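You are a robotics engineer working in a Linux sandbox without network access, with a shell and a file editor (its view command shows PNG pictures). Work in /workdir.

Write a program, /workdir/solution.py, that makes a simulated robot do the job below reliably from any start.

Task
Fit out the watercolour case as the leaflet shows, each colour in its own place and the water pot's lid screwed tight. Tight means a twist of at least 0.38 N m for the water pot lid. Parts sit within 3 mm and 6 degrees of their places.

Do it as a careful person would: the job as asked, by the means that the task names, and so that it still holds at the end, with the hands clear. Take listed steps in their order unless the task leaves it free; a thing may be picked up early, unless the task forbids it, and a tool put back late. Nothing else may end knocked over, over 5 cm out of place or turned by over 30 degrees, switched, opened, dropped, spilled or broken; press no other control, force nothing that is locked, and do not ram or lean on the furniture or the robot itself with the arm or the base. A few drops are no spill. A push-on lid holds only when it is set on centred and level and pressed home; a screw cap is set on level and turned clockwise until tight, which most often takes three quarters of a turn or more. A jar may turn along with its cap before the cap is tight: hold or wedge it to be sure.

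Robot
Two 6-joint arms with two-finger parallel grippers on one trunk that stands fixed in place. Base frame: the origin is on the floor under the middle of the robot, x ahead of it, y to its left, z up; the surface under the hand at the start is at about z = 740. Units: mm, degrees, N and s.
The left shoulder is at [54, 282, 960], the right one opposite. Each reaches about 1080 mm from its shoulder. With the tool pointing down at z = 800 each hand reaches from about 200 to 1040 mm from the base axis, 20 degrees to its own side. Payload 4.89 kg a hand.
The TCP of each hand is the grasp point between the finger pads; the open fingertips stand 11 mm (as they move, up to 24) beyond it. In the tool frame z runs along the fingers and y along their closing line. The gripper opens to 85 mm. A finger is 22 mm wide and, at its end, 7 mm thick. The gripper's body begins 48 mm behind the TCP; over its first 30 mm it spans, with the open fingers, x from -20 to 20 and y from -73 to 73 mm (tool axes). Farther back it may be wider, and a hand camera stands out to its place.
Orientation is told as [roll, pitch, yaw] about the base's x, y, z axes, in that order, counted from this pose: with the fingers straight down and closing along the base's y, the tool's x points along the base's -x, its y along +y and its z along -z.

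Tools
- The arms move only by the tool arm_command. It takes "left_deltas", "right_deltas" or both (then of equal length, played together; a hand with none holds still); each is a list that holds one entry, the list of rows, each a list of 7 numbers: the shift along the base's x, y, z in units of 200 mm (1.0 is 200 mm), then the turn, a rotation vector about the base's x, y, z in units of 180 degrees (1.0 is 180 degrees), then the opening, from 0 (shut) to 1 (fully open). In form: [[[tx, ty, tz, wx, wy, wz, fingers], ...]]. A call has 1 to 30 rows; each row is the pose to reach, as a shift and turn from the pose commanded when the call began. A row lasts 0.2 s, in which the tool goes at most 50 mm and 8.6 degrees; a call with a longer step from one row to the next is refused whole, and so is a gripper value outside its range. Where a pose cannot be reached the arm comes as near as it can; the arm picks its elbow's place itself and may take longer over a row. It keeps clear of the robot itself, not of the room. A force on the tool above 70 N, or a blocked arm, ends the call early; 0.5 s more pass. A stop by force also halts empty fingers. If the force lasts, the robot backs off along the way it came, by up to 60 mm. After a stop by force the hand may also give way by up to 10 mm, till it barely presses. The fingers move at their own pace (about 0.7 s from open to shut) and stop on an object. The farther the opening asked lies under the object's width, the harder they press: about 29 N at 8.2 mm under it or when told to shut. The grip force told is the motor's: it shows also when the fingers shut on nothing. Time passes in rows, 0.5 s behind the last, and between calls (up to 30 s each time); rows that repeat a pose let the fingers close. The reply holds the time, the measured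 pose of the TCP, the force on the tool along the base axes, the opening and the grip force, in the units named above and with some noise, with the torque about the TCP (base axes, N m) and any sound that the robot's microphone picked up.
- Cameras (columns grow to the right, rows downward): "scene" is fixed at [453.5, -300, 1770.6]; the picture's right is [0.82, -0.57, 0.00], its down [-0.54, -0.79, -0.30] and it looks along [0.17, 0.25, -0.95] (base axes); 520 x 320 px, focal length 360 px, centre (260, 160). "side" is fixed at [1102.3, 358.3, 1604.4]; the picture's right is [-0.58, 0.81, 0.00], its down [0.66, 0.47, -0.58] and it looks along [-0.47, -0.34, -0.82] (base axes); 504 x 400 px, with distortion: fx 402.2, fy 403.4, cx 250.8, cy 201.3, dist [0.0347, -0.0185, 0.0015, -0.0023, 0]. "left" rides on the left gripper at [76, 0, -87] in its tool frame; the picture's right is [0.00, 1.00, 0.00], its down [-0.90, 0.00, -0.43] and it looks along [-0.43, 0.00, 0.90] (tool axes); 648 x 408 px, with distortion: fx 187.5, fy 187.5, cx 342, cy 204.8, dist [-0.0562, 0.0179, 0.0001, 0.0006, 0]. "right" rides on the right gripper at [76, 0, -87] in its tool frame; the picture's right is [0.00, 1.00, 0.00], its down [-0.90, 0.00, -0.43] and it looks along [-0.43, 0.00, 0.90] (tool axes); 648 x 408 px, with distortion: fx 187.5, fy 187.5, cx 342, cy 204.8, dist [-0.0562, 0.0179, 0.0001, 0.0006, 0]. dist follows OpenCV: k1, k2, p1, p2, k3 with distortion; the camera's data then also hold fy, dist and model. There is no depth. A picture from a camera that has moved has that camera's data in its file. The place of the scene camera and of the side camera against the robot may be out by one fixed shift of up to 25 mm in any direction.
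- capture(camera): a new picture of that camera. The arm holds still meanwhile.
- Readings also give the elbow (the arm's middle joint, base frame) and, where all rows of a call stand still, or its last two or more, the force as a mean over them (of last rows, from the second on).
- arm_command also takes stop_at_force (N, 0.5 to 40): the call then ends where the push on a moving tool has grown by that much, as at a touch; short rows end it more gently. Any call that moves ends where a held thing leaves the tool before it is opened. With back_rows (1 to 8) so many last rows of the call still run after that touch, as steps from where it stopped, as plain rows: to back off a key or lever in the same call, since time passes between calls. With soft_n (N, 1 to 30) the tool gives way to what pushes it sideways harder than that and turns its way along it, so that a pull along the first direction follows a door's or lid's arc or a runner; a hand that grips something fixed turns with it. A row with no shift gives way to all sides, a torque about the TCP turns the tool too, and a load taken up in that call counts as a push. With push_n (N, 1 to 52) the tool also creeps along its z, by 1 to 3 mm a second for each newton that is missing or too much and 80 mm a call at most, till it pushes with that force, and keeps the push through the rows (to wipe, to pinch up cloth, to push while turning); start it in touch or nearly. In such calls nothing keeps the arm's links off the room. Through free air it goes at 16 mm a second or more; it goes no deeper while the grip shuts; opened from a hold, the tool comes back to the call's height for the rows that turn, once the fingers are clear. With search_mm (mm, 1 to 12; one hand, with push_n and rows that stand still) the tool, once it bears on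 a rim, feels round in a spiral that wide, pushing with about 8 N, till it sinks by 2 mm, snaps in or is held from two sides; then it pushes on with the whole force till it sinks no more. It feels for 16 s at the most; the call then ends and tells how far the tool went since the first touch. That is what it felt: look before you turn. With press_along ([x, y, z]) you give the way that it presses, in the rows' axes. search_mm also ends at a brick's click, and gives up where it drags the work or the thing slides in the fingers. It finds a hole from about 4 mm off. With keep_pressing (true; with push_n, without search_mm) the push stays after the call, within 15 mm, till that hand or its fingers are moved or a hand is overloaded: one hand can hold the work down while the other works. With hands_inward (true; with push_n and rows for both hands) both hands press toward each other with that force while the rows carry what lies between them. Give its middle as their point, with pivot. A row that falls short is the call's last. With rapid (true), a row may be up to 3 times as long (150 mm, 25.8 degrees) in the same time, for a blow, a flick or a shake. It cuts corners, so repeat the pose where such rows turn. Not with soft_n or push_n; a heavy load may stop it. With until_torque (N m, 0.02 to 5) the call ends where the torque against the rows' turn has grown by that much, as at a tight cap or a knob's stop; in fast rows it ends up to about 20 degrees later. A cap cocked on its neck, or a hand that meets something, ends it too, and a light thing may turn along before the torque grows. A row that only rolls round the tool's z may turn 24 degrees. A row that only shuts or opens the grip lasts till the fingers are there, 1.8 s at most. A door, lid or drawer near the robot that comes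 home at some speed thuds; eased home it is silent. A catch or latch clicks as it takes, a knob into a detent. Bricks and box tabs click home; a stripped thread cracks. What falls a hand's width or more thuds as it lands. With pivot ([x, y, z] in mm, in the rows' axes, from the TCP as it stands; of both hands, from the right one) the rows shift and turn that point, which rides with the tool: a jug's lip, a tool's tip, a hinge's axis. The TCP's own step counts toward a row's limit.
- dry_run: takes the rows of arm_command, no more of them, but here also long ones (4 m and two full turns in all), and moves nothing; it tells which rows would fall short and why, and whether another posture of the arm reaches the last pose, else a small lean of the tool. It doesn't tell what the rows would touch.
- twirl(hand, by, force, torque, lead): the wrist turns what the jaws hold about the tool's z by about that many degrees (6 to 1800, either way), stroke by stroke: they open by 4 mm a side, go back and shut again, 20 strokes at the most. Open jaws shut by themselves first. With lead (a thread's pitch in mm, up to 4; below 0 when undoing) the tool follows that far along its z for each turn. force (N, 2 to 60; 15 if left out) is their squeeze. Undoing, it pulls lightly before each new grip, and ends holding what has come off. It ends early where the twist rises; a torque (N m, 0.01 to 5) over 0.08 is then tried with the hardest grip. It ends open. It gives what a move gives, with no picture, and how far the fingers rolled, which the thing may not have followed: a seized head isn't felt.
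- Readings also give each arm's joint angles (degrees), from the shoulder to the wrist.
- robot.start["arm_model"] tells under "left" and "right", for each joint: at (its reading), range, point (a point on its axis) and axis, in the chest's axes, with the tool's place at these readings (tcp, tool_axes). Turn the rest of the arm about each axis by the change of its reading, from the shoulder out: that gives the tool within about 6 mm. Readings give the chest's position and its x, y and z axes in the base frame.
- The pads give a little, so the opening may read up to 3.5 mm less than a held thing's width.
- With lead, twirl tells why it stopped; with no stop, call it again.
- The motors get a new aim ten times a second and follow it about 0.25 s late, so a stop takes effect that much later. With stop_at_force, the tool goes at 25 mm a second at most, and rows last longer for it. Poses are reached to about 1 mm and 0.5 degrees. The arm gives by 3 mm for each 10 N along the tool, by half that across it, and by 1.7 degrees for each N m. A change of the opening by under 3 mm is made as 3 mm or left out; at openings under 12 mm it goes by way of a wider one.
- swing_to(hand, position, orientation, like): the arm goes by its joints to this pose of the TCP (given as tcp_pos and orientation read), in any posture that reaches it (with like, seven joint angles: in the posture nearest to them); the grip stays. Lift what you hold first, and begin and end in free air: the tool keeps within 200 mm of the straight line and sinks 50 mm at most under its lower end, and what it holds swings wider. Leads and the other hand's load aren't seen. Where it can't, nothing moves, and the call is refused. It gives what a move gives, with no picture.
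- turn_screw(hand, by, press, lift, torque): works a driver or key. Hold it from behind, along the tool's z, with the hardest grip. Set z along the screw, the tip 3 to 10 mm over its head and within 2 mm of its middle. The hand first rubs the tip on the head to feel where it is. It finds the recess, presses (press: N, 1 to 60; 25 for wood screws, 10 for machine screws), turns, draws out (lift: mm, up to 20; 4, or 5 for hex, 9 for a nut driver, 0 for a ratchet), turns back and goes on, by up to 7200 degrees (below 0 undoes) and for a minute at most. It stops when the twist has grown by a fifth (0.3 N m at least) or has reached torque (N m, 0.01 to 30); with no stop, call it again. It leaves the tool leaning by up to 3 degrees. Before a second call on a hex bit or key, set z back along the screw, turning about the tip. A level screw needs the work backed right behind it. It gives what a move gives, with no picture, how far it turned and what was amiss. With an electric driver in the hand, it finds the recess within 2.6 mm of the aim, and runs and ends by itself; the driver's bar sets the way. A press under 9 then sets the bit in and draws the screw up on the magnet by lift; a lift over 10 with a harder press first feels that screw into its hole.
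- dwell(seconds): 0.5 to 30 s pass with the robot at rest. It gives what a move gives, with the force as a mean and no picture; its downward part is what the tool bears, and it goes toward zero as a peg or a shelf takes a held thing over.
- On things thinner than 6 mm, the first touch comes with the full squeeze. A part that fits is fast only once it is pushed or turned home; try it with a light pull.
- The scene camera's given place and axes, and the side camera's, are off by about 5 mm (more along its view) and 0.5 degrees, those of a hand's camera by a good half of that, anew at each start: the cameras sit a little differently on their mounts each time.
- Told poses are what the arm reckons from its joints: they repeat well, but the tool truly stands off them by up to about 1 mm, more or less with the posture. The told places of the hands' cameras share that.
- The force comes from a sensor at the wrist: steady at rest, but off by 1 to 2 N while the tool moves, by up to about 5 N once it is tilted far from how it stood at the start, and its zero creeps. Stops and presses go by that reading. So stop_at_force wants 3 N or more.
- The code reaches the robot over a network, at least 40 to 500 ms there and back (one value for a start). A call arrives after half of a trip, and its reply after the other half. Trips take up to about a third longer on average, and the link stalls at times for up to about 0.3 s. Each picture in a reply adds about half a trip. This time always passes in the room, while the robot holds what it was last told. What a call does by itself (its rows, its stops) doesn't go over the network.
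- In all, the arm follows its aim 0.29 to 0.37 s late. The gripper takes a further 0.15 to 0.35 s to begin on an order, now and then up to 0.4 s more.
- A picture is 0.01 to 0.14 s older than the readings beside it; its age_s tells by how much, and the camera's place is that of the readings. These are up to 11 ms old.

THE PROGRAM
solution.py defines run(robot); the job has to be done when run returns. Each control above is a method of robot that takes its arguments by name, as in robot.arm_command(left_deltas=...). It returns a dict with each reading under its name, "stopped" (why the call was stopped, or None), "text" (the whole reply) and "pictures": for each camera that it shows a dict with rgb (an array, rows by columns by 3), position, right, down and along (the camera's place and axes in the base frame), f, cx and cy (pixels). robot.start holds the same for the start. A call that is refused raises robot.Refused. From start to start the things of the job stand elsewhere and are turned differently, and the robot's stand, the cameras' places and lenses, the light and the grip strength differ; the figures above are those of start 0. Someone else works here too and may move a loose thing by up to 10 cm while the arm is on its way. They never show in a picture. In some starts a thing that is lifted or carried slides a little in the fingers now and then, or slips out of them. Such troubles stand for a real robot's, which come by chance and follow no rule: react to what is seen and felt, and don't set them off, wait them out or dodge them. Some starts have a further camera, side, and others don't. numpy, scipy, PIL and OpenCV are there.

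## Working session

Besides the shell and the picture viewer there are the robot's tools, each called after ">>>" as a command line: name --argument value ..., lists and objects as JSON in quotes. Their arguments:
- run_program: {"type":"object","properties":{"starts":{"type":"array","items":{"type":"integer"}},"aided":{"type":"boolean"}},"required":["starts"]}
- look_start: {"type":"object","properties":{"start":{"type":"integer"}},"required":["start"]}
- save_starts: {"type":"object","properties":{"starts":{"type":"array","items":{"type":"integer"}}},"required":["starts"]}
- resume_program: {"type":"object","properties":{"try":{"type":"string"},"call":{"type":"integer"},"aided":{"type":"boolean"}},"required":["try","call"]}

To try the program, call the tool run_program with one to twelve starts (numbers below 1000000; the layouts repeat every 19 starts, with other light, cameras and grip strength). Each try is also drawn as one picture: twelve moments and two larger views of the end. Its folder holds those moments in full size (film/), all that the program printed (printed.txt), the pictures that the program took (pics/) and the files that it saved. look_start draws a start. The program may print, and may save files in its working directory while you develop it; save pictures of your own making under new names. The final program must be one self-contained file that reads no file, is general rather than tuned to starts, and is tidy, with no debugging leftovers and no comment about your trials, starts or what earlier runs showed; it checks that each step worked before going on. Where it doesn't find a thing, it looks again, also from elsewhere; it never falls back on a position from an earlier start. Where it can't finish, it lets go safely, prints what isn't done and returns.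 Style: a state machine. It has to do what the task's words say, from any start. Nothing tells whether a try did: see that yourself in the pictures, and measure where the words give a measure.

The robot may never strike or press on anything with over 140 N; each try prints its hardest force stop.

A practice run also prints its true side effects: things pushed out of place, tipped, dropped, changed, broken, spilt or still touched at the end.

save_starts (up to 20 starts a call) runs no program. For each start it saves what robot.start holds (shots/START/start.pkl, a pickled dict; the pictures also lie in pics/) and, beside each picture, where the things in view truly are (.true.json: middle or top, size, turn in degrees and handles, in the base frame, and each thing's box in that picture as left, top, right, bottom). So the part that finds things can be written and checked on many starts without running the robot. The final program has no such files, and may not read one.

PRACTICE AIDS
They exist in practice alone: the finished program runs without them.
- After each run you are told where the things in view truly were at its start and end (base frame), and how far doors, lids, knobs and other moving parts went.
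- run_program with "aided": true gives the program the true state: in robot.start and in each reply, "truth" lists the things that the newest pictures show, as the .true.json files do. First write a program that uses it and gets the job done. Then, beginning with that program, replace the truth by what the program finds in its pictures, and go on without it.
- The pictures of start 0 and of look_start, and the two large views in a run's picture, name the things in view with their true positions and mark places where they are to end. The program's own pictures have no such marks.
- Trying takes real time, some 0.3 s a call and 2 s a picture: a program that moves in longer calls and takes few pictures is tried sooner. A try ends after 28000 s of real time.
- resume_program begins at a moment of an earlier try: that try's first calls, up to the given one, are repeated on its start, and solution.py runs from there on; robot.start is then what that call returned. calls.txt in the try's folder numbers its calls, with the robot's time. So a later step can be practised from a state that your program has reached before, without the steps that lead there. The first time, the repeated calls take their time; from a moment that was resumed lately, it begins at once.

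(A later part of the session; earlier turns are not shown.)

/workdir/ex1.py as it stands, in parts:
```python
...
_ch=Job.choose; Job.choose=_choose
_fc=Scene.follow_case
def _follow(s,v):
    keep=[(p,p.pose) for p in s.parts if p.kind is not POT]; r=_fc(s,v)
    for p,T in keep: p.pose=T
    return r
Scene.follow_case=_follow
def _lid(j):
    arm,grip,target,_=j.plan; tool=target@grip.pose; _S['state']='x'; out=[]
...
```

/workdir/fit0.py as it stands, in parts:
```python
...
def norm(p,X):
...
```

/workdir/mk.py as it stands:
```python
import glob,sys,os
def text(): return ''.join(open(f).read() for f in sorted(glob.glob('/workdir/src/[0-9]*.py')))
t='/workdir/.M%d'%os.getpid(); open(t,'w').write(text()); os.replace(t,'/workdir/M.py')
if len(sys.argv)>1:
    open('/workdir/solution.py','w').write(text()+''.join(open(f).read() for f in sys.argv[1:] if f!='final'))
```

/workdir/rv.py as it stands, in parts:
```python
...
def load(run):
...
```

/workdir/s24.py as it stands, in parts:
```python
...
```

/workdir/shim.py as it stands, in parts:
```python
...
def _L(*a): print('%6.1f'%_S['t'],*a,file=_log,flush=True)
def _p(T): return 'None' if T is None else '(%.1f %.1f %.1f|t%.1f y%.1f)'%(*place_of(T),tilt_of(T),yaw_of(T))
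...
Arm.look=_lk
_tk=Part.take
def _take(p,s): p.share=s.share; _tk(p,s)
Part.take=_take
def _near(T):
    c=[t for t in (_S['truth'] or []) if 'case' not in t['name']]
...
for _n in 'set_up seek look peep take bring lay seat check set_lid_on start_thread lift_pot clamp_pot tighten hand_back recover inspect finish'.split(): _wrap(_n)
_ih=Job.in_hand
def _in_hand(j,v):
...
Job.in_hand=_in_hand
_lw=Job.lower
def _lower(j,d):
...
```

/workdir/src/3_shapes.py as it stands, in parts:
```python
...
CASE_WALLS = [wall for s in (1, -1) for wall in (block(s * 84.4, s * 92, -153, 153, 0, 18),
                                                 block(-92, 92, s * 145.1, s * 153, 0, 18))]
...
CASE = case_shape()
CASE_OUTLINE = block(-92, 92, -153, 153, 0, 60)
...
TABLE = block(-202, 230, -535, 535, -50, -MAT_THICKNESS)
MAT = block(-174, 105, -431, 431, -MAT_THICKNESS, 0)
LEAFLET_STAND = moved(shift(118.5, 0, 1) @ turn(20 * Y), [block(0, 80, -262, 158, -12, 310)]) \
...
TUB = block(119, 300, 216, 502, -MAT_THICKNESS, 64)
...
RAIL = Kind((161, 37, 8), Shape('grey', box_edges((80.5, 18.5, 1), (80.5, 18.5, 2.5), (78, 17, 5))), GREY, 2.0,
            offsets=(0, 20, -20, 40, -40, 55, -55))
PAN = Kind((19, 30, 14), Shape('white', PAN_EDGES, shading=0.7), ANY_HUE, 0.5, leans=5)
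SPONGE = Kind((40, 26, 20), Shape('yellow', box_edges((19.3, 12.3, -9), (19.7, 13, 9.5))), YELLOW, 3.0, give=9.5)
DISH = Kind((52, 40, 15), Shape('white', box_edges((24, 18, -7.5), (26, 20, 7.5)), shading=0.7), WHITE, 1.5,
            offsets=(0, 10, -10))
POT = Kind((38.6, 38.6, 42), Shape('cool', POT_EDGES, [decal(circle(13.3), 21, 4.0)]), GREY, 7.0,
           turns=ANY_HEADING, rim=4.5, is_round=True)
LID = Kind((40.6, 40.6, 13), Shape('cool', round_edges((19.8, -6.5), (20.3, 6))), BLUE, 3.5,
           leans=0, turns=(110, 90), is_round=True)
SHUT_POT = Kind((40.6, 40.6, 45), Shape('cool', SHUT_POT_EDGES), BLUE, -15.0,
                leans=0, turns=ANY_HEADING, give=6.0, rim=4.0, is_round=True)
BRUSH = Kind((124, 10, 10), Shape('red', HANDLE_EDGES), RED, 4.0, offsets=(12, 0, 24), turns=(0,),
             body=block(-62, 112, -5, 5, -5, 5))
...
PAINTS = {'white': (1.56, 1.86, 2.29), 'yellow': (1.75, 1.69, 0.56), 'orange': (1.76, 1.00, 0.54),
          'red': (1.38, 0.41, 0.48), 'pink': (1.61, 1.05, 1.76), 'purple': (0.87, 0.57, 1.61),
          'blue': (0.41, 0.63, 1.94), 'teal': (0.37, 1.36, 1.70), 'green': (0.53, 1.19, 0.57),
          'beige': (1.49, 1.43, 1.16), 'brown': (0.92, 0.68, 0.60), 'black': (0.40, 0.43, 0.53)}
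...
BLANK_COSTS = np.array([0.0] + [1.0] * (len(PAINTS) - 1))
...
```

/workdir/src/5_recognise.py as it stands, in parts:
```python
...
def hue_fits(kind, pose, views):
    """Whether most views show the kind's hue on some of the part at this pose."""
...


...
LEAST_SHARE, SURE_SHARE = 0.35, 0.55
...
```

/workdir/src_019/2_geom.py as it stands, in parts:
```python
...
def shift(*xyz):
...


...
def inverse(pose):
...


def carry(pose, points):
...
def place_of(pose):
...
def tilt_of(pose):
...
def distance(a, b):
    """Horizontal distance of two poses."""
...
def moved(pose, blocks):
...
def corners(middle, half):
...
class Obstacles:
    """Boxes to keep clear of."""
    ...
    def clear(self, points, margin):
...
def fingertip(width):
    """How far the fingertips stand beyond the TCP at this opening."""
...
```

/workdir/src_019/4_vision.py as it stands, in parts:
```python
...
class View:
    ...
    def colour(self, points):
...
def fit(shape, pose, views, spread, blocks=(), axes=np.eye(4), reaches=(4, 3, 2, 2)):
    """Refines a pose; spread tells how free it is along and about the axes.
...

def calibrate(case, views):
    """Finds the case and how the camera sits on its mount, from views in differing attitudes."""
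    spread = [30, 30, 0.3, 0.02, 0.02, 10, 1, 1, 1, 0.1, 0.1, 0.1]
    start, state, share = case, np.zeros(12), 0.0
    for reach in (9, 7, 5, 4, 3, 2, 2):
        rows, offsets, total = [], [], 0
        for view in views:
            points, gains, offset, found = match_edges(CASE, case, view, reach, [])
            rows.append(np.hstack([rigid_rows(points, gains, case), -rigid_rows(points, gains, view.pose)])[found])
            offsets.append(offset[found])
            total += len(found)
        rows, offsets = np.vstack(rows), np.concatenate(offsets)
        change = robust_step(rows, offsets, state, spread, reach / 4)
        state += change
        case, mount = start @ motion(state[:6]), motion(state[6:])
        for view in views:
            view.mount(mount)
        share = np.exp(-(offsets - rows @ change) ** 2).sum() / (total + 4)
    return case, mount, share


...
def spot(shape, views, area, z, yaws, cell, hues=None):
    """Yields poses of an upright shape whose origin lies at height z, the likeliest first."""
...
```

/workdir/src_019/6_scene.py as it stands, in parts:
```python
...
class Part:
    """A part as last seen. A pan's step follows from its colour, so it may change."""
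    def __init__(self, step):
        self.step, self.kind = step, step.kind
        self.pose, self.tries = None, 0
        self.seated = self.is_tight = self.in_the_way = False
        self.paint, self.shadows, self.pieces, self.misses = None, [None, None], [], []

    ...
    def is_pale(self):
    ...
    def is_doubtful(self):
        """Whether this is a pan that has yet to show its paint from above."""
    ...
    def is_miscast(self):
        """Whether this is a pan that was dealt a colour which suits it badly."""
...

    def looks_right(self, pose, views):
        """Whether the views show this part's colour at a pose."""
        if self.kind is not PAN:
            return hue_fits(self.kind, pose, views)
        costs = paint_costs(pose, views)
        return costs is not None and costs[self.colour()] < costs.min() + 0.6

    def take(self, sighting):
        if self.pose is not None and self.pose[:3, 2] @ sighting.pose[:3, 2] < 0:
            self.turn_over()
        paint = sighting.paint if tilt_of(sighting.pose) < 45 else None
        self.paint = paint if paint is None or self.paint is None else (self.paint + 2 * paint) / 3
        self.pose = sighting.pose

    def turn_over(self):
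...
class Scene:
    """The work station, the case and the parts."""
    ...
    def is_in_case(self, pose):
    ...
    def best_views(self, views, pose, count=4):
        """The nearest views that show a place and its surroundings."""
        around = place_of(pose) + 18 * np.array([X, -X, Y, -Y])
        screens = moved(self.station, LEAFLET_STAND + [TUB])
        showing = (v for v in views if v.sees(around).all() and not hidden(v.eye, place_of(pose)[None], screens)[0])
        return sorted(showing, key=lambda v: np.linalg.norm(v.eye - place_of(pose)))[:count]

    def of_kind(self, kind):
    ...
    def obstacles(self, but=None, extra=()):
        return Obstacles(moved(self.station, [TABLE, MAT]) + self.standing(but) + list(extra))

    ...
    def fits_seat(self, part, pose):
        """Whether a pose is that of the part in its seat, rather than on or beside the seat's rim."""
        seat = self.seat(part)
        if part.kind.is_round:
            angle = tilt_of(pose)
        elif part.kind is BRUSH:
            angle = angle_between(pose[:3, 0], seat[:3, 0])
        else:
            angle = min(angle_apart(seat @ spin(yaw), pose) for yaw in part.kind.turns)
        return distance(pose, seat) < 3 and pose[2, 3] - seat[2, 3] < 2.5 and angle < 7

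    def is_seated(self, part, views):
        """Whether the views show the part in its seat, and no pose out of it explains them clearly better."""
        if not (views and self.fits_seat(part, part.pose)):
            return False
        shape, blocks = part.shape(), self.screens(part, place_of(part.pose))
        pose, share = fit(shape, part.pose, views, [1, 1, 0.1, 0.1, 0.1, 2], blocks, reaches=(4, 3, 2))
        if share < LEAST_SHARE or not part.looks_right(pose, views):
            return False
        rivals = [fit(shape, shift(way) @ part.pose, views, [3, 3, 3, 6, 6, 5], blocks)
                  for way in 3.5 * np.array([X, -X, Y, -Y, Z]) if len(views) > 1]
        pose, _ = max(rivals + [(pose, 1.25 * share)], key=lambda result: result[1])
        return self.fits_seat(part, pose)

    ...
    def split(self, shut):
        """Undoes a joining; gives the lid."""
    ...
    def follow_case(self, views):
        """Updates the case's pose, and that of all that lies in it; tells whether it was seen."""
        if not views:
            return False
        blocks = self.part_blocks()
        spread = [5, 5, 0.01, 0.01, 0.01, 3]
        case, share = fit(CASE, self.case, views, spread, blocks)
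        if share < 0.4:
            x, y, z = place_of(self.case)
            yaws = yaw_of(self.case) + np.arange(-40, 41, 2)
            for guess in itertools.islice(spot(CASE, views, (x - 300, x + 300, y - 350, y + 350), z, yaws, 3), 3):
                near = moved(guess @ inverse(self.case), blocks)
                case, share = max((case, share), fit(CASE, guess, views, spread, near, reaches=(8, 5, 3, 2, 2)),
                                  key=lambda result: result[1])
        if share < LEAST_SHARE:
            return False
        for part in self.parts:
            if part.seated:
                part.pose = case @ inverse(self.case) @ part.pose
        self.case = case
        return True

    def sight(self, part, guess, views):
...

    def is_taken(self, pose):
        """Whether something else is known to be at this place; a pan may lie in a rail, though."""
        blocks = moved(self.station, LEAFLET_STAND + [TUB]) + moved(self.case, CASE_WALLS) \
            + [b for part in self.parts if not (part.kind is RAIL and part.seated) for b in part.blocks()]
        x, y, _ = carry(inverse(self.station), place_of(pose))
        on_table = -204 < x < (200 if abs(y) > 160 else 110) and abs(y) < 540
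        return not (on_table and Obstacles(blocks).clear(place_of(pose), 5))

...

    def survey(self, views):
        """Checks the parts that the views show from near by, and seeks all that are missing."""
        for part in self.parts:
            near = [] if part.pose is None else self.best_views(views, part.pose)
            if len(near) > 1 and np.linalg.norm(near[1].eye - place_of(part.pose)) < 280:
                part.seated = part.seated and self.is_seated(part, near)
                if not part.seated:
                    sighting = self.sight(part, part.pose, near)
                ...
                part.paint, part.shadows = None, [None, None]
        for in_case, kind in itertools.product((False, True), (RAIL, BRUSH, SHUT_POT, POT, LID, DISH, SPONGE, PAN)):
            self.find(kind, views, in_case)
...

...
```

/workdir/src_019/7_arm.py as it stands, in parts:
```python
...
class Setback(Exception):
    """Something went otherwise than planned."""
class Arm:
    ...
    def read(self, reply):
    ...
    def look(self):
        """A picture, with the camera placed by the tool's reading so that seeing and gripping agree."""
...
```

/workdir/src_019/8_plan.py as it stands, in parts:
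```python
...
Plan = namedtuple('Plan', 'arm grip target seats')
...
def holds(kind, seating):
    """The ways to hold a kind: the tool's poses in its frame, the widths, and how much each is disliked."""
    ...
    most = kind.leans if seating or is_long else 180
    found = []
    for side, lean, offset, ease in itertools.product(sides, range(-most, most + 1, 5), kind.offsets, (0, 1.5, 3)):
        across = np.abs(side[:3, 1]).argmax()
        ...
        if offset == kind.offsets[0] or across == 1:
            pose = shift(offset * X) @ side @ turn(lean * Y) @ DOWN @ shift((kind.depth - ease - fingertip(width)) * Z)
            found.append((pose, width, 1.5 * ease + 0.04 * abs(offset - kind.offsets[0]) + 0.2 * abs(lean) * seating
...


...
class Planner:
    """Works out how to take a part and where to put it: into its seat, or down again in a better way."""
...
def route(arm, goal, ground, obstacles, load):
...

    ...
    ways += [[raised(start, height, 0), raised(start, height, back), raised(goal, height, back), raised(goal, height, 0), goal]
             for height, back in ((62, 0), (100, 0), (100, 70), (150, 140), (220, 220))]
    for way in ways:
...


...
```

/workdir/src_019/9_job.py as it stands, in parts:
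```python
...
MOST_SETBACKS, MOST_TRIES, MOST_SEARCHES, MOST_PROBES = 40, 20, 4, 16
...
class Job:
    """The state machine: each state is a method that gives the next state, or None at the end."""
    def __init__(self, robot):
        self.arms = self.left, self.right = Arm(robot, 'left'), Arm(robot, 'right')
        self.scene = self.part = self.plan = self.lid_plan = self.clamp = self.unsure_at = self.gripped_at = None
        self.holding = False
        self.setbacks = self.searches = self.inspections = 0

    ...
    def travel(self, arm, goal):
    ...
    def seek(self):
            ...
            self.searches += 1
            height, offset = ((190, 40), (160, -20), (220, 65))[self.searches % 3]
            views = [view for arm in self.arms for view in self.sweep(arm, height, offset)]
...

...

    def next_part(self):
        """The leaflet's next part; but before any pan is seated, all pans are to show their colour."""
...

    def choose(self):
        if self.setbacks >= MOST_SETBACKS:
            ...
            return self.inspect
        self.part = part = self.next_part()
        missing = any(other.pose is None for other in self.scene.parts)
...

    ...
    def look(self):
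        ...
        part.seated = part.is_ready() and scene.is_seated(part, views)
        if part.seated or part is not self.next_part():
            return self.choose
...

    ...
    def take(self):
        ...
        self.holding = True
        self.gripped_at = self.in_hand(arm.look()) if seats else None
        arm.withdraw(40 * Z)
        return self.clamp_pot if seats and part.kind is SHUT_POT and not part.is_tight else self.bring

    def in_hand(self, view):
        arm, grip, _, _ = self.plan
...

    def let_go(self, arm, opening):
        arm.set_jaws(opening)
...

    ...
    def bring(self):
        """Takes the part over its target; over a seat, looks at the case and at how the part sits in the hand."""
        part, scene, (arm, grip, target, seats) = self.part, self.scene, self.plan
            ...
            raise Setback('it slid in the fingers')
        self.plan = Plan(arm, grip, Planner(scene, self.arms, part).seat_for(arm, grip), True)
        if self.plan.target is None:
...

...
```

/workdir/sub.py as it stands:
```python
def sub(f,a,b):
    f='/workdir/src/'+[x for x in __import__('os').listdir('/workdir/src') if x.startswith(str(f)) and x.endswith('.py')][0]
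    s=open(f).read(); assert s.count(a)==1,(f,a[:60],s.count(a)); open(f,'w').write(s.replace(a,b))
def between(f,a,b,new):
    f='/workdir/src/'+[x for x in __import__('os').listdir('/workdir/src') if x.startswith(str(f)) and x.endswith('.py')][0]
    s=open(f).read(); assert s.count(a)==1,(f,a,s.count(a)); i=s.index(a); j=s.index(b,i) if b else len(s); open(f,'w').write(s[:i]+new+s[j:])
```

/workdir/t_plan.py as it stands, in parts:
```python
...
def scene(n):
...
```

```bash
cd /workdir && cat > e1.py <<'EOF'
from sub import *
# 1 best_of
sub(4,'''def calibrate(case, views):''','''def best_of(fits):
    return max(fits, key=lambda result: result[1])


def calibrate(case, views):''')
sub(6,'''        pose, _ = max(rivals + [(pose, 1.25 * share)], key=lambda result: result[1])
        return self.fits_seat(part, pose)''','''        return self.fits_seat(part, best_of(rivals + [(pose, 1.25 * share)])[0])''')
sub(6,'''                case, share = max((case, share), fit(CASE, guess, views, spread, near, reaches=(8, 5, 3, 2, 2)),
                                  key=lambda result: result[1])''','''                case, share = best_of([(case, share), fit(CASE, guess, views, spread, near, reaches=(8, 5, 3, 2, 2))])''')
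# 2 in_hand
sub(9,"self.unsure_at = self.gripped_at = None","self.unsure_at = None")
sub(9,"        self.gripped_at = self.in_hand(arm.look()) if seats else None\n","")
between(9,"    def in_hand(self, view):","    def let_go","")
between(9,'        """Takes the part over its target; over a seat','        self.plan = Plan(arm, grip, Planner(scene, self.arms, part).seat_for','''        """Takes the part over its target; over a seat, looks where the case now stands."""
        part, scene, (arm, grip, target, seats) = self.part, self.scene, self.plan
        self.travel(arm, shift(25 * Z) @ target @ grip.pose)
        if not self.holds():
            raise Setback('it left the fingers')
        if not seats:
            return self.lay
        part.pose = arm.pose @ inverse(grip.pose)
        if not scene.follow_case([arm.look()]):
            self.unsure_at = scene.case
            raise Setback('the case is not where it was')
''')
sub(9,"        self.gripped_at = None\n","")
# 3 due parts
between(9,"    def next_part(self):","    def choose","""    def due_parts(self):
        \"\"\"The leaflet's next part; but first what is in the way, and all pans that have yet to show their colour.\"\"\"
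        loose = [part for part in self.scene.parts if not part.seated]
        known = [part for part in loose if part.pose is not None]
        urgent = [part for part in known if part.in_the_way] \\
            + [part for part in known if part.is_doubtful() and loose[0].kind is PAN]
        return urgent or loose[:1]

""")
sub(9,"self.part = part = self.next_part()","self.part = part = self.due_parts()[0]")
sub(9,"part is not self.next_part()","part not in self.due_parts()")
# 4 candidates
sub(6,"self.pose, self.tries = None, 0","self.pose, self.share, self.tries = None, 0.0, 0")
sub(6,"        self.pose = sighting.pose\n","        self.pose, self.share = sighting.pose, sighting.share\n")
sub(6,'''    def looks_right(self''','''    def colour_costs(self):
        """How badly this pan, as it was seen, would fill the place of each colour."""
        if self.pose is None:
            return np.ones(len(PAINTS))
        costs = np.minimum(BLANK_COSTS if self.paint is None else self.paint, 1.5 if self.is_doubtful() else 3)
        return costs - 5 * self.share - 0.05 * np.eye(len(PAINTS))[self.colour()]

    def looks_right(self''')
between(6,"    def is_taken(self, pose):","    def survey(self",'''    def is_taken(self, pose, others):
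        """Whether something else is known to be at this place; a pan may lie in a rail, though."""
        blocks = moved(self.station, LEAFLET_STAND + [TUB]) + moved(self.case, CASE_WALLS) \\
            + [b for part in self.parts + others if not (part.kind is RAIL and part.seated) for b in part.blocks()]
        x, y, _ = carry(inverse(self.station), place_of(pose))
        on_table = -204 < x < (200 if abs(y) > 160 else 110) and abs(y) < 540
        return not (on_table and Obstacles(blocks).clear(place_of(pose), 5))

    def guesses(self, kind, views, in_case):
        """Yields poses at which a part of this kind may lie in or beside the case, the likeliest first."""
        ground = corners(*(moved(self.case, [CASE_OUTLINE]) if in_case else moved(self.station, [TABLE]))[0])
        area = np.ravel([(axis.min() - 20, axis.max() + 20) for axis in ground.T[:2]])
        yaws = [0] if kind.is_round else np.arange(0, 180, 4 if kind.size[0] > 100 else 12)
        z = self.station[2, 3] + kind.size[2] / 2 + (8 if kind is BRUSH or in_case else -3)
        spots = spot(kind.shape, views, area, z, yaws, 1.5 if kind is PAN else 2, kind.hues)
        return (pose for pose in itertools.islice(spots, 400) if self.is_in_case(pose) == in_case)

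    def discover(self, step, views, wanted):
        """Parts of this step's kind at places where nothing is known to be, the clearest first."""
        kind, sure, faint = step.kind, [], []
        for in_case, patience in ((False, 25), (True, 8)):
            for guess in self.guesses(kind, views, in_case):
                near = [] if self.is_taken(guess, sure) else self.best_views(views, guess)
                if len(near) > 1 and (kind is PAN or hue_fits(kind, guess, near)):
                    part = Part(step)
                    part.take(self.sight(part, guess, near))
                    part.share -= 0.12 * in_case + 0.15 * sum(other is kind and distance(pose, part.pose) < 12
                                                              for other, pose in self.refuted)
                    patience -= part.share < LEAST_SHARE
                    (sure if part.share > SURE_SHARE and not self.is_taken(part.pose, sure) else faint).append(part)
                if len(sure) >= wanted:
                    return sure
                if patience < 0:
                    break
        for part in sorted(faint, key=lambda part: -part.share):
            if part.share > LEAST_SHARE and not self.is_taken(part.pose, sure):
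                sure.append(part)
        return sure

''')
between(6,"        for in_case, kind in itertools.product(",None,'''        for kind in (RAIL, BRUSH, SHUT_POT, POT, LID, DISH, SPONGE):
            missing = [part for part in self.of_kind(kind) if part.pose is None]
            for part, found in zip(missing, self.discover(missing[0].step, views, len(missing)) if missing else ()):
                part.pose, part.share = found.pose, found.share
        unclear = [pan for pan in self.of_kind(PAN) if not pan.seated
                   and (pan.is_doubtful() or pan.is_miscast() or pan.share < SURE_SHARE)]
        self.deal_colours(self.discover(unclear[0].step, views, np.inf) if unclear else [])

    def deal_colours(self, newcomers=()):
        """Gives each free place the pan that suits it best, all things considered; a pan seen before is favoured."""
        places = [i for i, part in enumerate(self.parts) if part.kind is PAN and not part.seated]
        pans = [self.parts[i] for i in places]
        steps, colours = [pan.step for pan in pans], [pan.colour() for pan in pans]
        costs = [pan.colour_costs() - 0.7 * (pan.pose is not None) for pan in pans] \\
            + [pan.colour_costs() for pan in newcomers]
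        pans += newcomers
        for row, column in zip(*linear_sum_assignment(np.reshape(costs, (-1, len(PAINTS)))[:, colours])):
            pans[row].step, self.parts[places[column]] = steps[column], pans[row]
''')
sub(6,'''        screens = moved(self.station, LEAFLET_STAND + [TUB])
        showing''','''        screens = moved(self.station, LEAFLET_STAND + [TUB]) + [
            b for part in self.parts if part.kind in (POT, SHUT_POT) for b in part.blocks() if distance(b[0], pose) > 22]
        showing''')
sub(9,"            height, offset = ((190, 40)","            if self.searches == MOST_SEARCHES - 1:\n                self.scene.refuted.clear()\n            height, offset = ((190, 40)")
# 5
sub(6,"return Obstacles(moved(self.station, [TABLE, MAT]) + self.standing","return Obstacles(moved(shift(-Z) @ self.station, [TABLE, MAT]) + self.standing")
sub(8,"kind.offsets, (0, 1.5, 3)):","kind.offsets, (0, 1.5, 3, 4)):")
# 6
sub(8,"    found = []\n","    depth = POT.depth if kind is SHUT_POT and not seating else kind.depth\n    found = []\n")
sub(8,"shift((kind.depth - ease - fingertip(width)) * Z)","shift((depth - ease - fingertip(width)) * Z)")
# 8
sub(8,"((62, 0), (100, 0),","((50, 0), (70, 0), (100, 0),")
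# 9
sub(6,"< 2.5 and angle < 7","< 2.5 and angle < (15 if part.kind is SPONGE else 7)")
s=open('shim.py').read()
i=s.index('_ih=Job.in_hand'); j=s.index('_lw=Job.lower')
s=s[:i]+'''_fc=Scene.follow_case
def _fcase(s,v):
    r=_fc(s,v); j=_S['job']
    if _S['state']=='bring': _L('  held',_near(j.part.pose),'case',_p(j.scene.case))
    return r
Scene.follow_case=_fcase
'''+s[j:]
s=s.replace("_tk=Part.take\ndef _take(p,s): p.share=s.share; _tk(p,s)\nPart.take=_take\n","")
open('shim.py','w').write(s)
EOF
python e1.py && python mk.py && python -c "import M" && cat dev.py t_survey.py t_plan.py tr.py s37.py
```

```text
import os,pickle,glob,time; os.system('python /workdir/mk.py')
from M import *
from mos import data,grid,save
np.set_printoptions(precision=2,suppress=True,linewidth=160)
NS=[int(f.split('start')[1].split('/')[0]) for f in sorted(glob.glob('/workdir/runs/01[01]_*/P.pkl'))]
def toolpose(p):
    T=shift(p['tcp']); T[:3,:3]=Rotation.from_euler('xyz',p['ori'],degrees=True).as_matrix()@np.diag([-1,1,-1.]); return T
def view(p,m=np.eye(4),w=85,wood=np.array([175,135,97.])): return View(p,m,moved(toolpose(p),finger_blocks(w)+palm_blocks(w)),wood)
def matcol(case,V):
    pts=carry(case,[[x,y,0] for x in range(-160,80,12) for y in [*range(-400,-170,12),*range(180,410,12)]]); return np.median(np.vstack([sample(v.rgb,v.project(pts[v.sees(pts)])[0]) for v in V]),0)
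def truth(P): return list({(t['name'],tuple(t['centre'])):t for p in P for t in (p['truth'] or [])}.values())
def draw(shape,pose,v,blocks=[],s=4,r=None,reach=2):
    pts,g,o,f=match_edges(shape,pose,v,reach,list(blocks)); px=v.project(pts)[0]
    im=cv2.resize(v.rgb,None,fx=s,fy=s,interpolation=cv2.INTER_CUBIC).clip(0,255).astype(np.uint8)
    for u,k,d in zip(px,f,o): cv2.circle(im,tuple(np.round((u+.5)*s-.5).astype(int)),1,(0,255,0) if k and abs(d)<.8 else (255,0,255) if k else (255,0,0),-1)
    if r:
        c=(v.project(place_of(pose))[0]*s).astype(int).clip(0,[647*s,407*s]); im=np.pad(im,((r*s,r*s),(r*s,r*s),(0,0)))[c[1]:c[1]+2*r*s,c[0]:c[0]+2*r*s]
    return im

def wire(v,blocks,s=1,im=None,col=(0,255,0)):
    if im is None: im=cv2.resize(v.rgb,None,fx=s,fy=s,interpolation=cv2.INTER_CUBIC).clip(0,255).astype(np.uint8)
    for b in blocks:
        C=corners(*b)
        for i in range(8):
            for k in(1,2,4):
                if not i&k:
                    px,ok=v.project(C[i]+np.linspace(0,1,30)[:,None]*(C[i|k]-C[i]))
                    for u in px[ok]: cv2.circle(im,tuple(np.round((u+.5)*s-.5).astype(int)),0 if s<2 else 1,col,-1)
    return im
from dev import *
import sys
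cal=pickle.load(open('cal.pkl','rb')); ims=[]
for n in (NS if len(sys.argv)<2 else eval(sys.argv[1])):
    P=data(n)['P']; T=truth(P); V=[]
    for h in('left','right'):
        case,m=cal[n,h]; W=[view(p,m) for p in P if p['hand']==h and p['tag'] in('survey','cal')]; w=matcol(case,W[:5])
        for v in W: v.wood=w
        V+=W
    t0=time.time(); S=Scene(put_at(case,[*case[:2,3],749.3])); S.survey(V); out='%d %.0fs:'%(n,time.time()-t0); ok=[]
    for p in S.parts:
        if p.pose is None: out+=' MISSING '+p.step.name; continue
        rel=inverse(case)@p.pose; nm=p.step.name; bad=False
        c=[t for t in T if nm.split()[-1] in t['name'].split()[-1:]]
        if c:
            t=min(c,key=lambda t:np.linalg.norm(t['centre']-place_of(p.pose))); e=np.linalg.norm(t['centre']-place_of(p.pose)); tt=t['tilt']; tp=tilt_of(p.pose)
            if p.kind is PAN and p.paint is None: tt=min(tt,180-tt); tp=min(tp,180-tp)
            if e>2.5 or abs(tt-tp)>7 or (p.paint is not None and nm.split()[0] not in t['name']): out+=' [%s/%s s%.2f e%s tilt %d/%d%s]'%(nm,t['name'].split()[0],p.share,(place_of(p.pose)-t['centre']).round(1),tilt_of(p.pose),t['tilt'],' blank' if p.kind is PAN and p.paint is None else ''); bad=True
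        else:
            if tilt_of(p.pose)>1 and p.kind is not BRUSH or p.kind is BRUSH and (abs(yaw_of(rel)+90)>2 or np.linalg.norm(place_of(rel)-[-143.5,22,14])>2.5): out+=' (%s s%.2f %s t%d y%d)'%(nm,p.share,place_of(rel).round(),tilt_of(p.pose),yaw_of(rel)); bad=True
        if bad: ims+=[draw(p.shape(),p.pose,v,r=32,s=2) for v in (S.best_views(V,p.pose,2)*2)[:2]]
        else: ok.append((round(float(p.share),2),nm))
    print(out,'| low',sorted(ok)[:2],flush=True)
if ims: save('a' if len(sys.argv)<3 else sys.argv[2],grid(ims[:80],10))
from dev import *
from tr import ld
import sys
cal=pickle.load(open('cal.pkl','rb'))
def scene(n):
    f='scene%d.pkl'%n
    if not os.path.exists('cache/'+f):
        P=data(n)['P']; V=[]
        for h in('left','right'):
            case,m=cal[n,h]; W=[view(p,m) for p in P if p['hand']==h and p['tag'] in('survey','cal')]; w=matcol(case,W[:5])
            for v in W: v.wood=w
            V+=W
        S=Scene(put_at(case,[*case[:2,3],749.3])); S.survey(V); pickle.dump((S.case,[(p.step.name,p.pose,p.paint) for p in S.parts]),open('cache/'+f,'wb'))
    case,L=pickle.load(open('cache/'+f,'rb')); S=Scene(case)
    for p,(nm,pose,paint) in zip(S.parts,L): p.pose,p.paint=pose,paint
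    return S
def flat(kind,t):
    up=t[2,:3]; ax=np.eye(3)[np.abs(up).argmax()]*np.sign(up[np.abs(up).argmax()]); f=put_at(swing(t[:3,:3]@ax,Z)@t,place_of(t)); f[2,3]=749.3+kind.height(f); return f
if __name__=='__main__':
  for n in eval(sys.argv[1]):
    class R: start=ld(n%19)
    arms=Arm(R,'left'),Arm(R,'right'); S=scene(n); out='%d %s:'%(n,place_of(S.case)[:2].round()); T0=time.time()
    for p in S.parts:
        t0=time.time(); o=''
        for k in range(5):
            pl=Planner(S,arms,p); plan=pl.direct(p.pose) if tilt_of(p.pose)<45 else None
            if p.is_pale() and pl.peep(p.pose) is None: o+='(nopeep)'; plan=None
            plan=plan or pl.detour(p.pose)
            if plan is None: o+='FAIL'; break
            a=plan.arm; a.aim=plan.target@plan.grip.pose; t1,t2=(angle_between((q@plan.grip.pose)[:3,2],-Z) for q in(p.pose,plan.target))
            o+=a.name[0]+('' if plan.seats and t2<1 and plan.grip.opening-plan.grip.width>13 and t1<25 else '[%d>%d o%d%s]'%(t1,t2,plan.grip.opening-plan.grip.width,'' if plan.seats else ' t%d>%d'%(tilt_of(p.pose),tilt_of(plan.target))))
            if plan.seats: p.pose=plan.target; p.seated=True; break
            p.pose=flat(p.kind,plan.target)
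        dt=time.time()-t0; out+=' '+(p.step.name[:6]+':' if len(o)>1 else '')+o+('(%.0fs)'%dt if dt>2 else '')
    print(out,'%.0fs'%(time.time()-T0),flush=True)
import json,glob,pickle,numpy as np
def truth(n):
    T={}
    for f in glob.glob(f'/workdir/shots/{n}/pics/*.true.json'):
        for t in json.load(open(f))['things']: T[(t['name'],tuple(t['centre']))]=t
    return list(T.values())
def case(n): return np.array([t for t in truth(n) if t['name']=='watercolour case'][0]['centre'])
def ld(n): return pickle.load(open(f'/workdir/shots/{n}/start.pkl','rb'))
from s24 import *
def both(kind,P,vs,sc,p,shape=None):
    shape=shape or kind.shape; out=[]
    for Q in (P,P@turn(180*X)):
        T,s=settle(kind,shape,Q,vs,sc.levels_at(kind,P),sc.screens(p,place_of(P))); out.append('%.2f t%3.0f z%.0f'%(s,tilt_of(T),T[2,3]))
    return ' | '.join(out)
def pairs(V,name,state='look'):
    es=list(V.values())
    for a,b,c in zip(es,es[1:],es[2:]):
        if a['part']==b['part']==name and a['state']==b['state']==state and b['n']-a['n']<=3 and (c['state']!=state or c['n']-b['n']>2): yield a,b,c
if __name__=='__main__':
  for name,kind in (('water pot',POT),('lid',LID),('dish',DISH),('back rail',RAIL)):
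    print(name)
    for s in (6,7,8,10,11,15,16,17,18):
        V=load(f'019_start{s}')
        for a,b,c in pairs(V,name):
            sc=scene_of(c); p=[p for p in sc.parts if p.step.name==name][0]
            if p.pose is None: sc=scene_of(b); p=[p for p in sc.parts if p.step.name==name][0]
            far=sc.best_views([e['view'] for e in V.values() if e['state']=='set_up'],p.pose)
            print(' ',s,b['n'],both(kind,p.pose,[a['view'],b['view']],sc,p),'   far',both(kind,p.pose,far,sc,p))
```

```bash
cd /workdir && export OMP_NUM_THREADS=1 && cat > t_sur2.py <<'EOF'
from s24 import *
def report(sc,T):
    out=''
    for p in sc.parts:
        nm=p.step.name
        if p.pose is None: out+=' MISSING '+nm; continue
        c=[t for t in T if nm.split()[-1] in t['name'].split()[-1:]]
        if c:
            t=min(c,key=lambda t:np.linalg.norm(t['centre']-place_of(p.pose))); e=np.linalg.norm(t['centre']-place_of(p.pose)); tt=t['tilt']; tp=tilt_of(p.pose)
            if p.kind is PAN and p.is_pale(): tt=min(tt,180-tt); tp=min(tp,180-tp)
            if e>3 or abs(tt-tp)>9 or (p.kind is PAN and not p.is_doubtful() and nm.split()[0] not in t['name']): out+=' [%s/%s s%.2f at%s e%.1f tilt %d/%d%s]'%(nm,t['name'].split()[0],p.share,place_of(p.pose).round(),e,tilt_of(p.pose),t['tilt'],' ?' if p.is_doubtful() else '')
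        elif tilt_of(p.pose)>5 and p.kind is not BRUSH: out+=' (%s s%.2f t%d)'%(nm,p.share,tilt_of(p.pose))
    return out
if __name__=='__main__':
  for run in sys.argv[1:]:
    V=load(run); es=[e for e in V.values() if e['state']=='set_up']; e1=[e for e in V.values() if e['state']!='set_up'][0]
    T=list({(t['name'],tuple(np.round(t['centre'],-1))):t for e in es for t in e['truth'] or []}.values())
    vs=[e['view'] for e in es if e['view'].eye[2]<1100]
    sc=Scene(e1['station']); t0=time.time(); sc.survey(vs)
    print(run,len(vs),'%.0fs'%(time.time()-t0),report(sc,T),'| low',sorted((round(float(p.share),2),p.step.name) for p in sc.parts)[:2],flush=True)
EOF
(python t_sur2.py 019_start{6,7,8,9,10,11} > o1.txt 2>&1 &) ; python t_sur2.py 019_start{12,14,15,16,17,18}; sleep 10; cat o1.txt
```

```text
019_start12 26 10s  (lid s0.68 t14) | low [(0.59, 'dish'), (0.65, 'orange pan')]
019_start14 26 10s  [red pan/red s0.60 at[614. 339. 745.] e1.8 tilt 11/180 ?] | low [(0.5, 'yellow pan'), (0.53, 'pink pan')]
019_start15 26 10s  | low [(0.56, 'yellow pan'), (0.61, 'beige pan')]
019_start16 26 10s  (water pot s0.79 t95) | low [(0.59, 'beige pan'), (0.61, 'orange pan')]
019_start17 26 10s  | low [(0.58, 'blue pan'), (0.59, 'pink pan')]
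019_start18 26 11s  (sponge s0.70 t14) | low [(0.56, 'yellow pan'), (0.61, 'back rail')]
019_start6 26 11s  (lid s0.63 t19) | low [(0.5, 'orange pan'), (0.58, 'yellow pan')]
019_start7 26 10s  (lid s0.66 t11) | low [(0.57, 'dish'), (0.6, 'water pot')]
019_start8 26 10s  (sponge s0.74 t20) | low [(0.57, 'lid'), (0.64, 'pink pan')]
019_start9 26 10s  | low [(0.58, 'black pan'), (0.6, 'yellow pan')]
019_start10 26 12s  | low [(0.48, 'orange pan'), (0.51, 'black pan')]
019_start11 26 9s  [orange pan/orange s0.49 at[529. 423. 750.] e1.9 tilt 10/21] (sponge s0.75 t17) | low [(0.49, 'orange pan'), (0.52, 'red pan')]
```

```bash
cd /workdir && export OMP_NUM_THREADS=1 && (python t_survey.py 'NS[::2]' b > o1.txt 2>&1 &) ; python t_survey.py 'NS[1::2]'; sleep 10; cat o1.txt
```

```text
14 10s: [white pan/red s0.55 e[ 0.3  0.  -1. ] tilt 10/180] [red pan/white s0.57 e[-0.8  0.8  0.3] tilt 0/0] | low [(0.45, 'green pan'), (0.46, 'yellow pan')]
3 9s: [beige pan/white s0.63 e[ 0.1 -0.3  0.3] tilt 0/0] | low [(0.53, 'white pan'), (0.62, 'front rail')]
21 10s: [red pan/white s0.59 e[ 1.3 -1.1  0.3] tilt 0/0] | low [(0.48, 'beige pan'), (0.59, 'white pan')]
24 10s: | low [(0.55, 'black pan'), (0.56, 'yellow pan')]
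26 8s: (lid s0.72 [ 117. -346.    2.] t9 y3) | low [(0.55, 'white pan'), (0.6, 'beige pan')]
28 10s: [pink pan/white s0.65 e[-0.3  0.1  0.3] tilt 0/0] | low [(0.49, 'white pan'), (0.54, 'black pan')]
32 10s: (sponge s0.73 [ 120. -372.    6.] t29 y-68) | low [(0.62, 'beige pan'), (0.63, 'red pan')]
36 9s: | low [(0.45, 'orange pan'), (0.45, 'red pan')]
1 9s: [white pan/teal s0.56 e[-0.7 -2.   0.3] tilt 0/180] [orange pan/white s0.76 e[-1.  -0.9  0.3] tilt 0/0] (sponge s0.81 [ 110. -349.    7.] t21 y-27) | low [(0.48, 'teal pan'), (0.61, 'beige pan')]
17 10s: | low [(0.5, 'orange pan'), (0.5, 'yellow pan')]
19 9s: [dish/china s0.62 e[-2.8 -1.1  0.8] tilt 0/0] | low [(0.6, 'teal pan'), (0.61, 'yellow pan')]
23 10s: [red pan/white s0.58 e[-0.  -1.7  0.3] tilt 0/0] (water pot s0.75 [   6. -451.   16.] t15 y0) | low [(0.6, 'pink pan'), (0.62, 'brown pan')]
25 9s: [orange pan/white s0.66 e[-1.2  0.2  0.3] tilt 0/0] (lid s0.71 [ 121. -299.    2.] t21 y-130) | low [(0.57, 'beige pan'), (0.62, 'white pan')]
27 14s: (sponge s0.49 [-185.  316.    6.] t6 y88) | low [(0.51, 'lid'), (0.52, 'yellow pan')]
29 9s: (sponge s0.77 [  65. -200.    8.] t6 y0) | low [(0.65, 'brown pan'), (0.65, 'dish')]
33 9s: [white pan/red s0.46 e[ 1.3 -1.5  0.3] tilt 0/180] [red pan/white s0.50 e[ 0.8 -0.5  0.3] tilt 0/0] [pink pan/pink s0.62 e[ 1.3 -2.6  0.3] tilt 0/0] | low [(0.44, 'green pan'), (0.52, 'yellow pan')]
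```

```bash
cd /workdir && export OMP_NUM_THREADS=1 && (python t_plan.py 'NS[::2]' > o1.txt 2>&1 &) ; python t_plan.py 'NS[1::2]'; sleep 20; cat o1.txt; python mk.py shim.py
```

```text
14 [815. -10.]: back r:r[4>4 o14] r l l l l l l l l l l l r r r r r l 0s
3 [716.  41.]: r r l l l r l purple:l[20>19 o14 t0>0]l blue p:l[0>0 o14 t0>0]l l l beige :l[1>39 o14 t51>10]l l l r r r r l 1s
21 [716. -11.]: r r l l l red pa:r[1>39 o14 t51>10]r l l r r l beige :(nopeep)l[0>0 o14 t0>0]l l l r r r r l 1s
24 [716. -10.]: r r white :l[24>45 o14 t89>19]l yellow:l[0>0 o14 t0>0]r l l l l l l l l l black :l[14>54 o14 t89>20]l r r r r l 1s
26 [664. -10.]: r r white :(nopeep)l[0>0 o14 t0>0]l l l r l purple:l[28>0 o14] r teal p:r[28>0 o14] l beige :(nopeep)l[0>0 o14 t0>0]r l l l r r r r 1s
28 [ 716. -161.]: r r white :(nopeep)l[0>0 o14 t0>0]l l l r pink p:l[15>54 o14 t90>20]l r l l l l l black :(nopeep)FAIL r r r r l 2s
32 [ 814. -160.]: r r white :l[4>5 o14] r orange:l[0>0 o14 t0>0]r red pa:r[0>0 o14 t0>0]r r purple:r[4>5 o14] l l l beige :(nopeep)r[10>10 o14 t0>0]r brown :l[0>0 o14 t0>0]r[4>5 o14] black :l[20>20 o14 t0>0]r[5>4 o14] sponge:r[2>25 o14 t26>0]r r r r r 1s
36 [717. -10.]: r r l l orange:l[0>0 o14 t0>0]r l l purple:l[0>0 o14 t0>0]r l l l l l l r r r r l 1s
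1 [ 714. -160.]: r r l l l r pink p:l[0>0 o14 t0>0]l r l teal p:l[19>49 o14 t89>20]l l l l l r r r r l 1s
17 [716. -10.]: r r l l orange:l[0>0 o14 t0>0]r l l purple:l[0>0 o14 t0>0]r l l l l l l r r r r l 1s
19 [764. -61.]: r r white :(nopeep)l[4>5 o14 t0>0]l l orange:l[0>0 o14 t0>0]l l r l l teal p:l[24>45 o14 t89>19]l l l l l r r r r l 1s
23 [816. -12.]: back r:r[4>5 o14] r l l l red pa:r[25>45 o14 t90>19]l l purple:r[5>5 o14] l l l l l l r r r r l 0s
25 [814.  41.]: l r l l orange:(nopeep)l[59>59 o14 t90>90]l[19>49 o14 t89>20]l l l l l l l l l l r r r lid:r[9>10 o14 t21>9]r l 1s
27 [814.  41.]: back r:l[4>4 o14] r l l orange:l[0>0 o14 t0>0]l l l l l teal p:l[28>0 o14] l beige :l[0>0 o9] l l sponge:r[5>20 o14 t19>0]r r r lid:r[10>5 o14 t21>9]r l 1s
29 [665.  41.]: r r l l l l l purple:l[0>0 o14 t0>0]l l l l l l r sponge:r[0>0 o14 t0>0]r r r r l 1s
33 [815. -11.]: back r:r[4>5 o14] r l l l l l purple:l[4>4 o14] l l l l l r r r r r l 0s
```

>>> run_program --starts '[14,9]' --aided true

```text
start 14: the program ran to its end; ended at 994 s after 494 calls; force stops 0; side effects: none; picture: runs/020_start14/film.png
truly, at the start (base frame, mm): watercolour case middle [815.0, -10.0, 760.0], turned -90.0 degrees; pan rail middle [679.0, -354.0, 753.0], turned -94.0 degrees; white paint pan middle [723.0, 201.0, 756.0], turned -77.0 degrees; yellow paint pan middle [687.0, 313.0, 756.0], turned -147.0 degrees; orange paint pan middle [787.0, 384.0, 756.0], turned 100.0 degrees; red paint pan middle [613.0, 339.0, 747.0], turned 11.0 degrees; pink paint pan middle [767.0, 496.0, 747.0], turned 124.0 degrees; purple paint pan middle [865.0, 377.0, 756.0], turned 42.0 degrees; pan rail middle [750.0, -295.0, 753.0], turned -90.0 degrees; blue paint pan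 middle [810.0, 237.0, 756.0], turned 21.0 degrees; teal paint pan middle [818.0, 440.0, 747.0], turned 147.0 degrees; green paint pan middle [676.0, 142.0, 756.0], turned 139.0 degrees; beige paint pan middle [819.0, 291.0, 756.0], turned 118.0 degrees; brown paint pan middle [724.0, 410.0, 756.0], turned -147.0 degrees; black paint pan middle [626.0, 240.0, 751.0], turned 102.0 degrees; china mixing dish middle [894.0, -399.0, 756.0], turned -1.0 degrees
truly, at the end (base frame, mm): watercolour case middle [815.0, -10.0, 760.0], turned -90.0 degrees; pan rail middle [860.0, 46.0, 761.0], turned -90.0 degrees; white paint pan middle [860.0, 110.0, 767.0], turned -90.0 degrees; yellow paint pan middle [860.0, 84.0, 767.0], turned -89.0 degrees; orange paint pan middle [860.0, 58.0, 767.0], turned 90.0 degrees; red paint pan middle [860.0, 32.0, 767.0], turned 90.0 degrees; pink paint pan middle [860.0, 7.0, 767.0], turned 90.0 degrees; purple paint pan middle [860.0, -19.0, 767.0], turned 90.0 degrees; pan rail middle [799.0, 46.0, 761.0], turned -90.0 degrees; blue paint pan middle [800.0, 111.0, 767.0], turned 90.0 degrees; teal paint pan middle [799.0, 85.0, 767.0], turned 90.0 degrees; green paint pan middle [800.0, 58.0, 767.0], turned 90.0 degrees; beige paint pan middle [799.0, 33.0, 767.0], turned 89.0 degrees; brown paint pan middle [800.0, 7.0, 767.0], turned -90.0 degrees; black paint pan middle [799.0, -19.0, 767.0], turned 90.0 degrees; china mixing dish middle [798.0, -99.0, 764.0], turned 90.0 degrees
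The case is fitted out.
t 994.0 cpu 30

start 9: the program ran to its end; ended at 1099 s after 621 calls; force stops 0; side effects: none; picture: runs/020_start9/film.png
truly, at the start (base frame, mm): watercolour case middle [715.0, -160.0, 760.0], turned -90.0 degrees; pan rail middle [580.0, -445.0, 753.0], turned -90.0 degrees; white paint pan middle [772.0, 132.0, 756.0], turned 115.0 degrees; yellow paint pan middle [625.0, 41.0, 756.0], turned 71.0 degrees; orange paint pan middle [738.0, 343.0, 747.0], turned 170.0 degrees; red paint pan middle [571.0, 54.0, 756.0], turned 5.0 degrees; pink paint pan middle [523.0, 137.0, 749.0], turned 36.0 degrees; purple paint pan middle [734.0, 63.0, 756.0], turned 133.0 degrees; pan rail middle [650.0, -445.0, 753.0], turned -90.0 degrees; blue paint pan middle [564.0, -20.0, 756.0], turned -173.0 degrees; teal paint pan middle [739.0, 209.0, 756.0], turned 30.0 degrees; green paint pan middle [595.0, 157.0, 756.0], turned -168.0 degrees; beige paint pan middle [701.0, 156.0, 756.0], turned -125.0 degrees; brown paint pan middle [559.0, 264.0, 756.0], turned -137.0 degrees; black paint pan middle [519.0, 203.0, 749.0], turned -94.0 degrees; china mixing dish middle [782.0, -423.0, 756.0], turned 121.0 degrees
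truly, at the end (base frame, mm): watercolour case middle [715.0, -160.0, 760.0], turned -90.0 degrees; pan rail middle [700.0, -105.0, 761.0], turned -90.0 degrees; white paint pan middle [761.0, -40.0, 767.0], turned 90.0 degrees; yellow paint pan middle [761.0, -66.0, 767.0], turned 91.0 degrees; orange paint pan middle [760.0, -92.0, 767.0], turned 90.0 degrees; red paint pan middle [761.0, -117.0, 767.0], turned -91.0 degrees; pink paint pan middle [761.0, -143.0, 767.0], turned 90.0 degrees; purple paint pan middle [760.0, -169.0, 767.0], turned 90.0 degrees; pan rail middle [761.0, -104.0, 761.0], turned -90.0 degrees; blue paint pan middle [699.0, -40.0, 767.0], turned 90.0 degrees; teal paint pan middle [700.0, -66.0, 767.0], turned -90.0 degrees; green paint pan middle [700.0, -92.0, 767.0], turned -90.0 degrees; beige paint pan middle [700.0, -117.0, 767.0], turned -90.0 degrees; brown paint pan middle [700.0, -143.0, 767.0], turned -90.0 degrees; black paint pan middle [700.0, -169.0, 767.0], turned -90.0 degrees; china mixing dish middle [699.0, -248.0, 764.0], turned 90.0 degrees
Setback with the white pan: the fingers met something
Setback with the red pan: stopped in row 6 (left hand): the held thing left the tool; the commanded pose is now the measured one
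Setback with the pink pan: stopped in row 6 (left hand): the held thing left the tool; the commanded pose is now the measured one
Setback with the beige pan: stopped in row 6 (left hand): the held thing left the tool; the commanded pose is now the measured one
The case is fitted out.
t 1099.1 cpu 48
```

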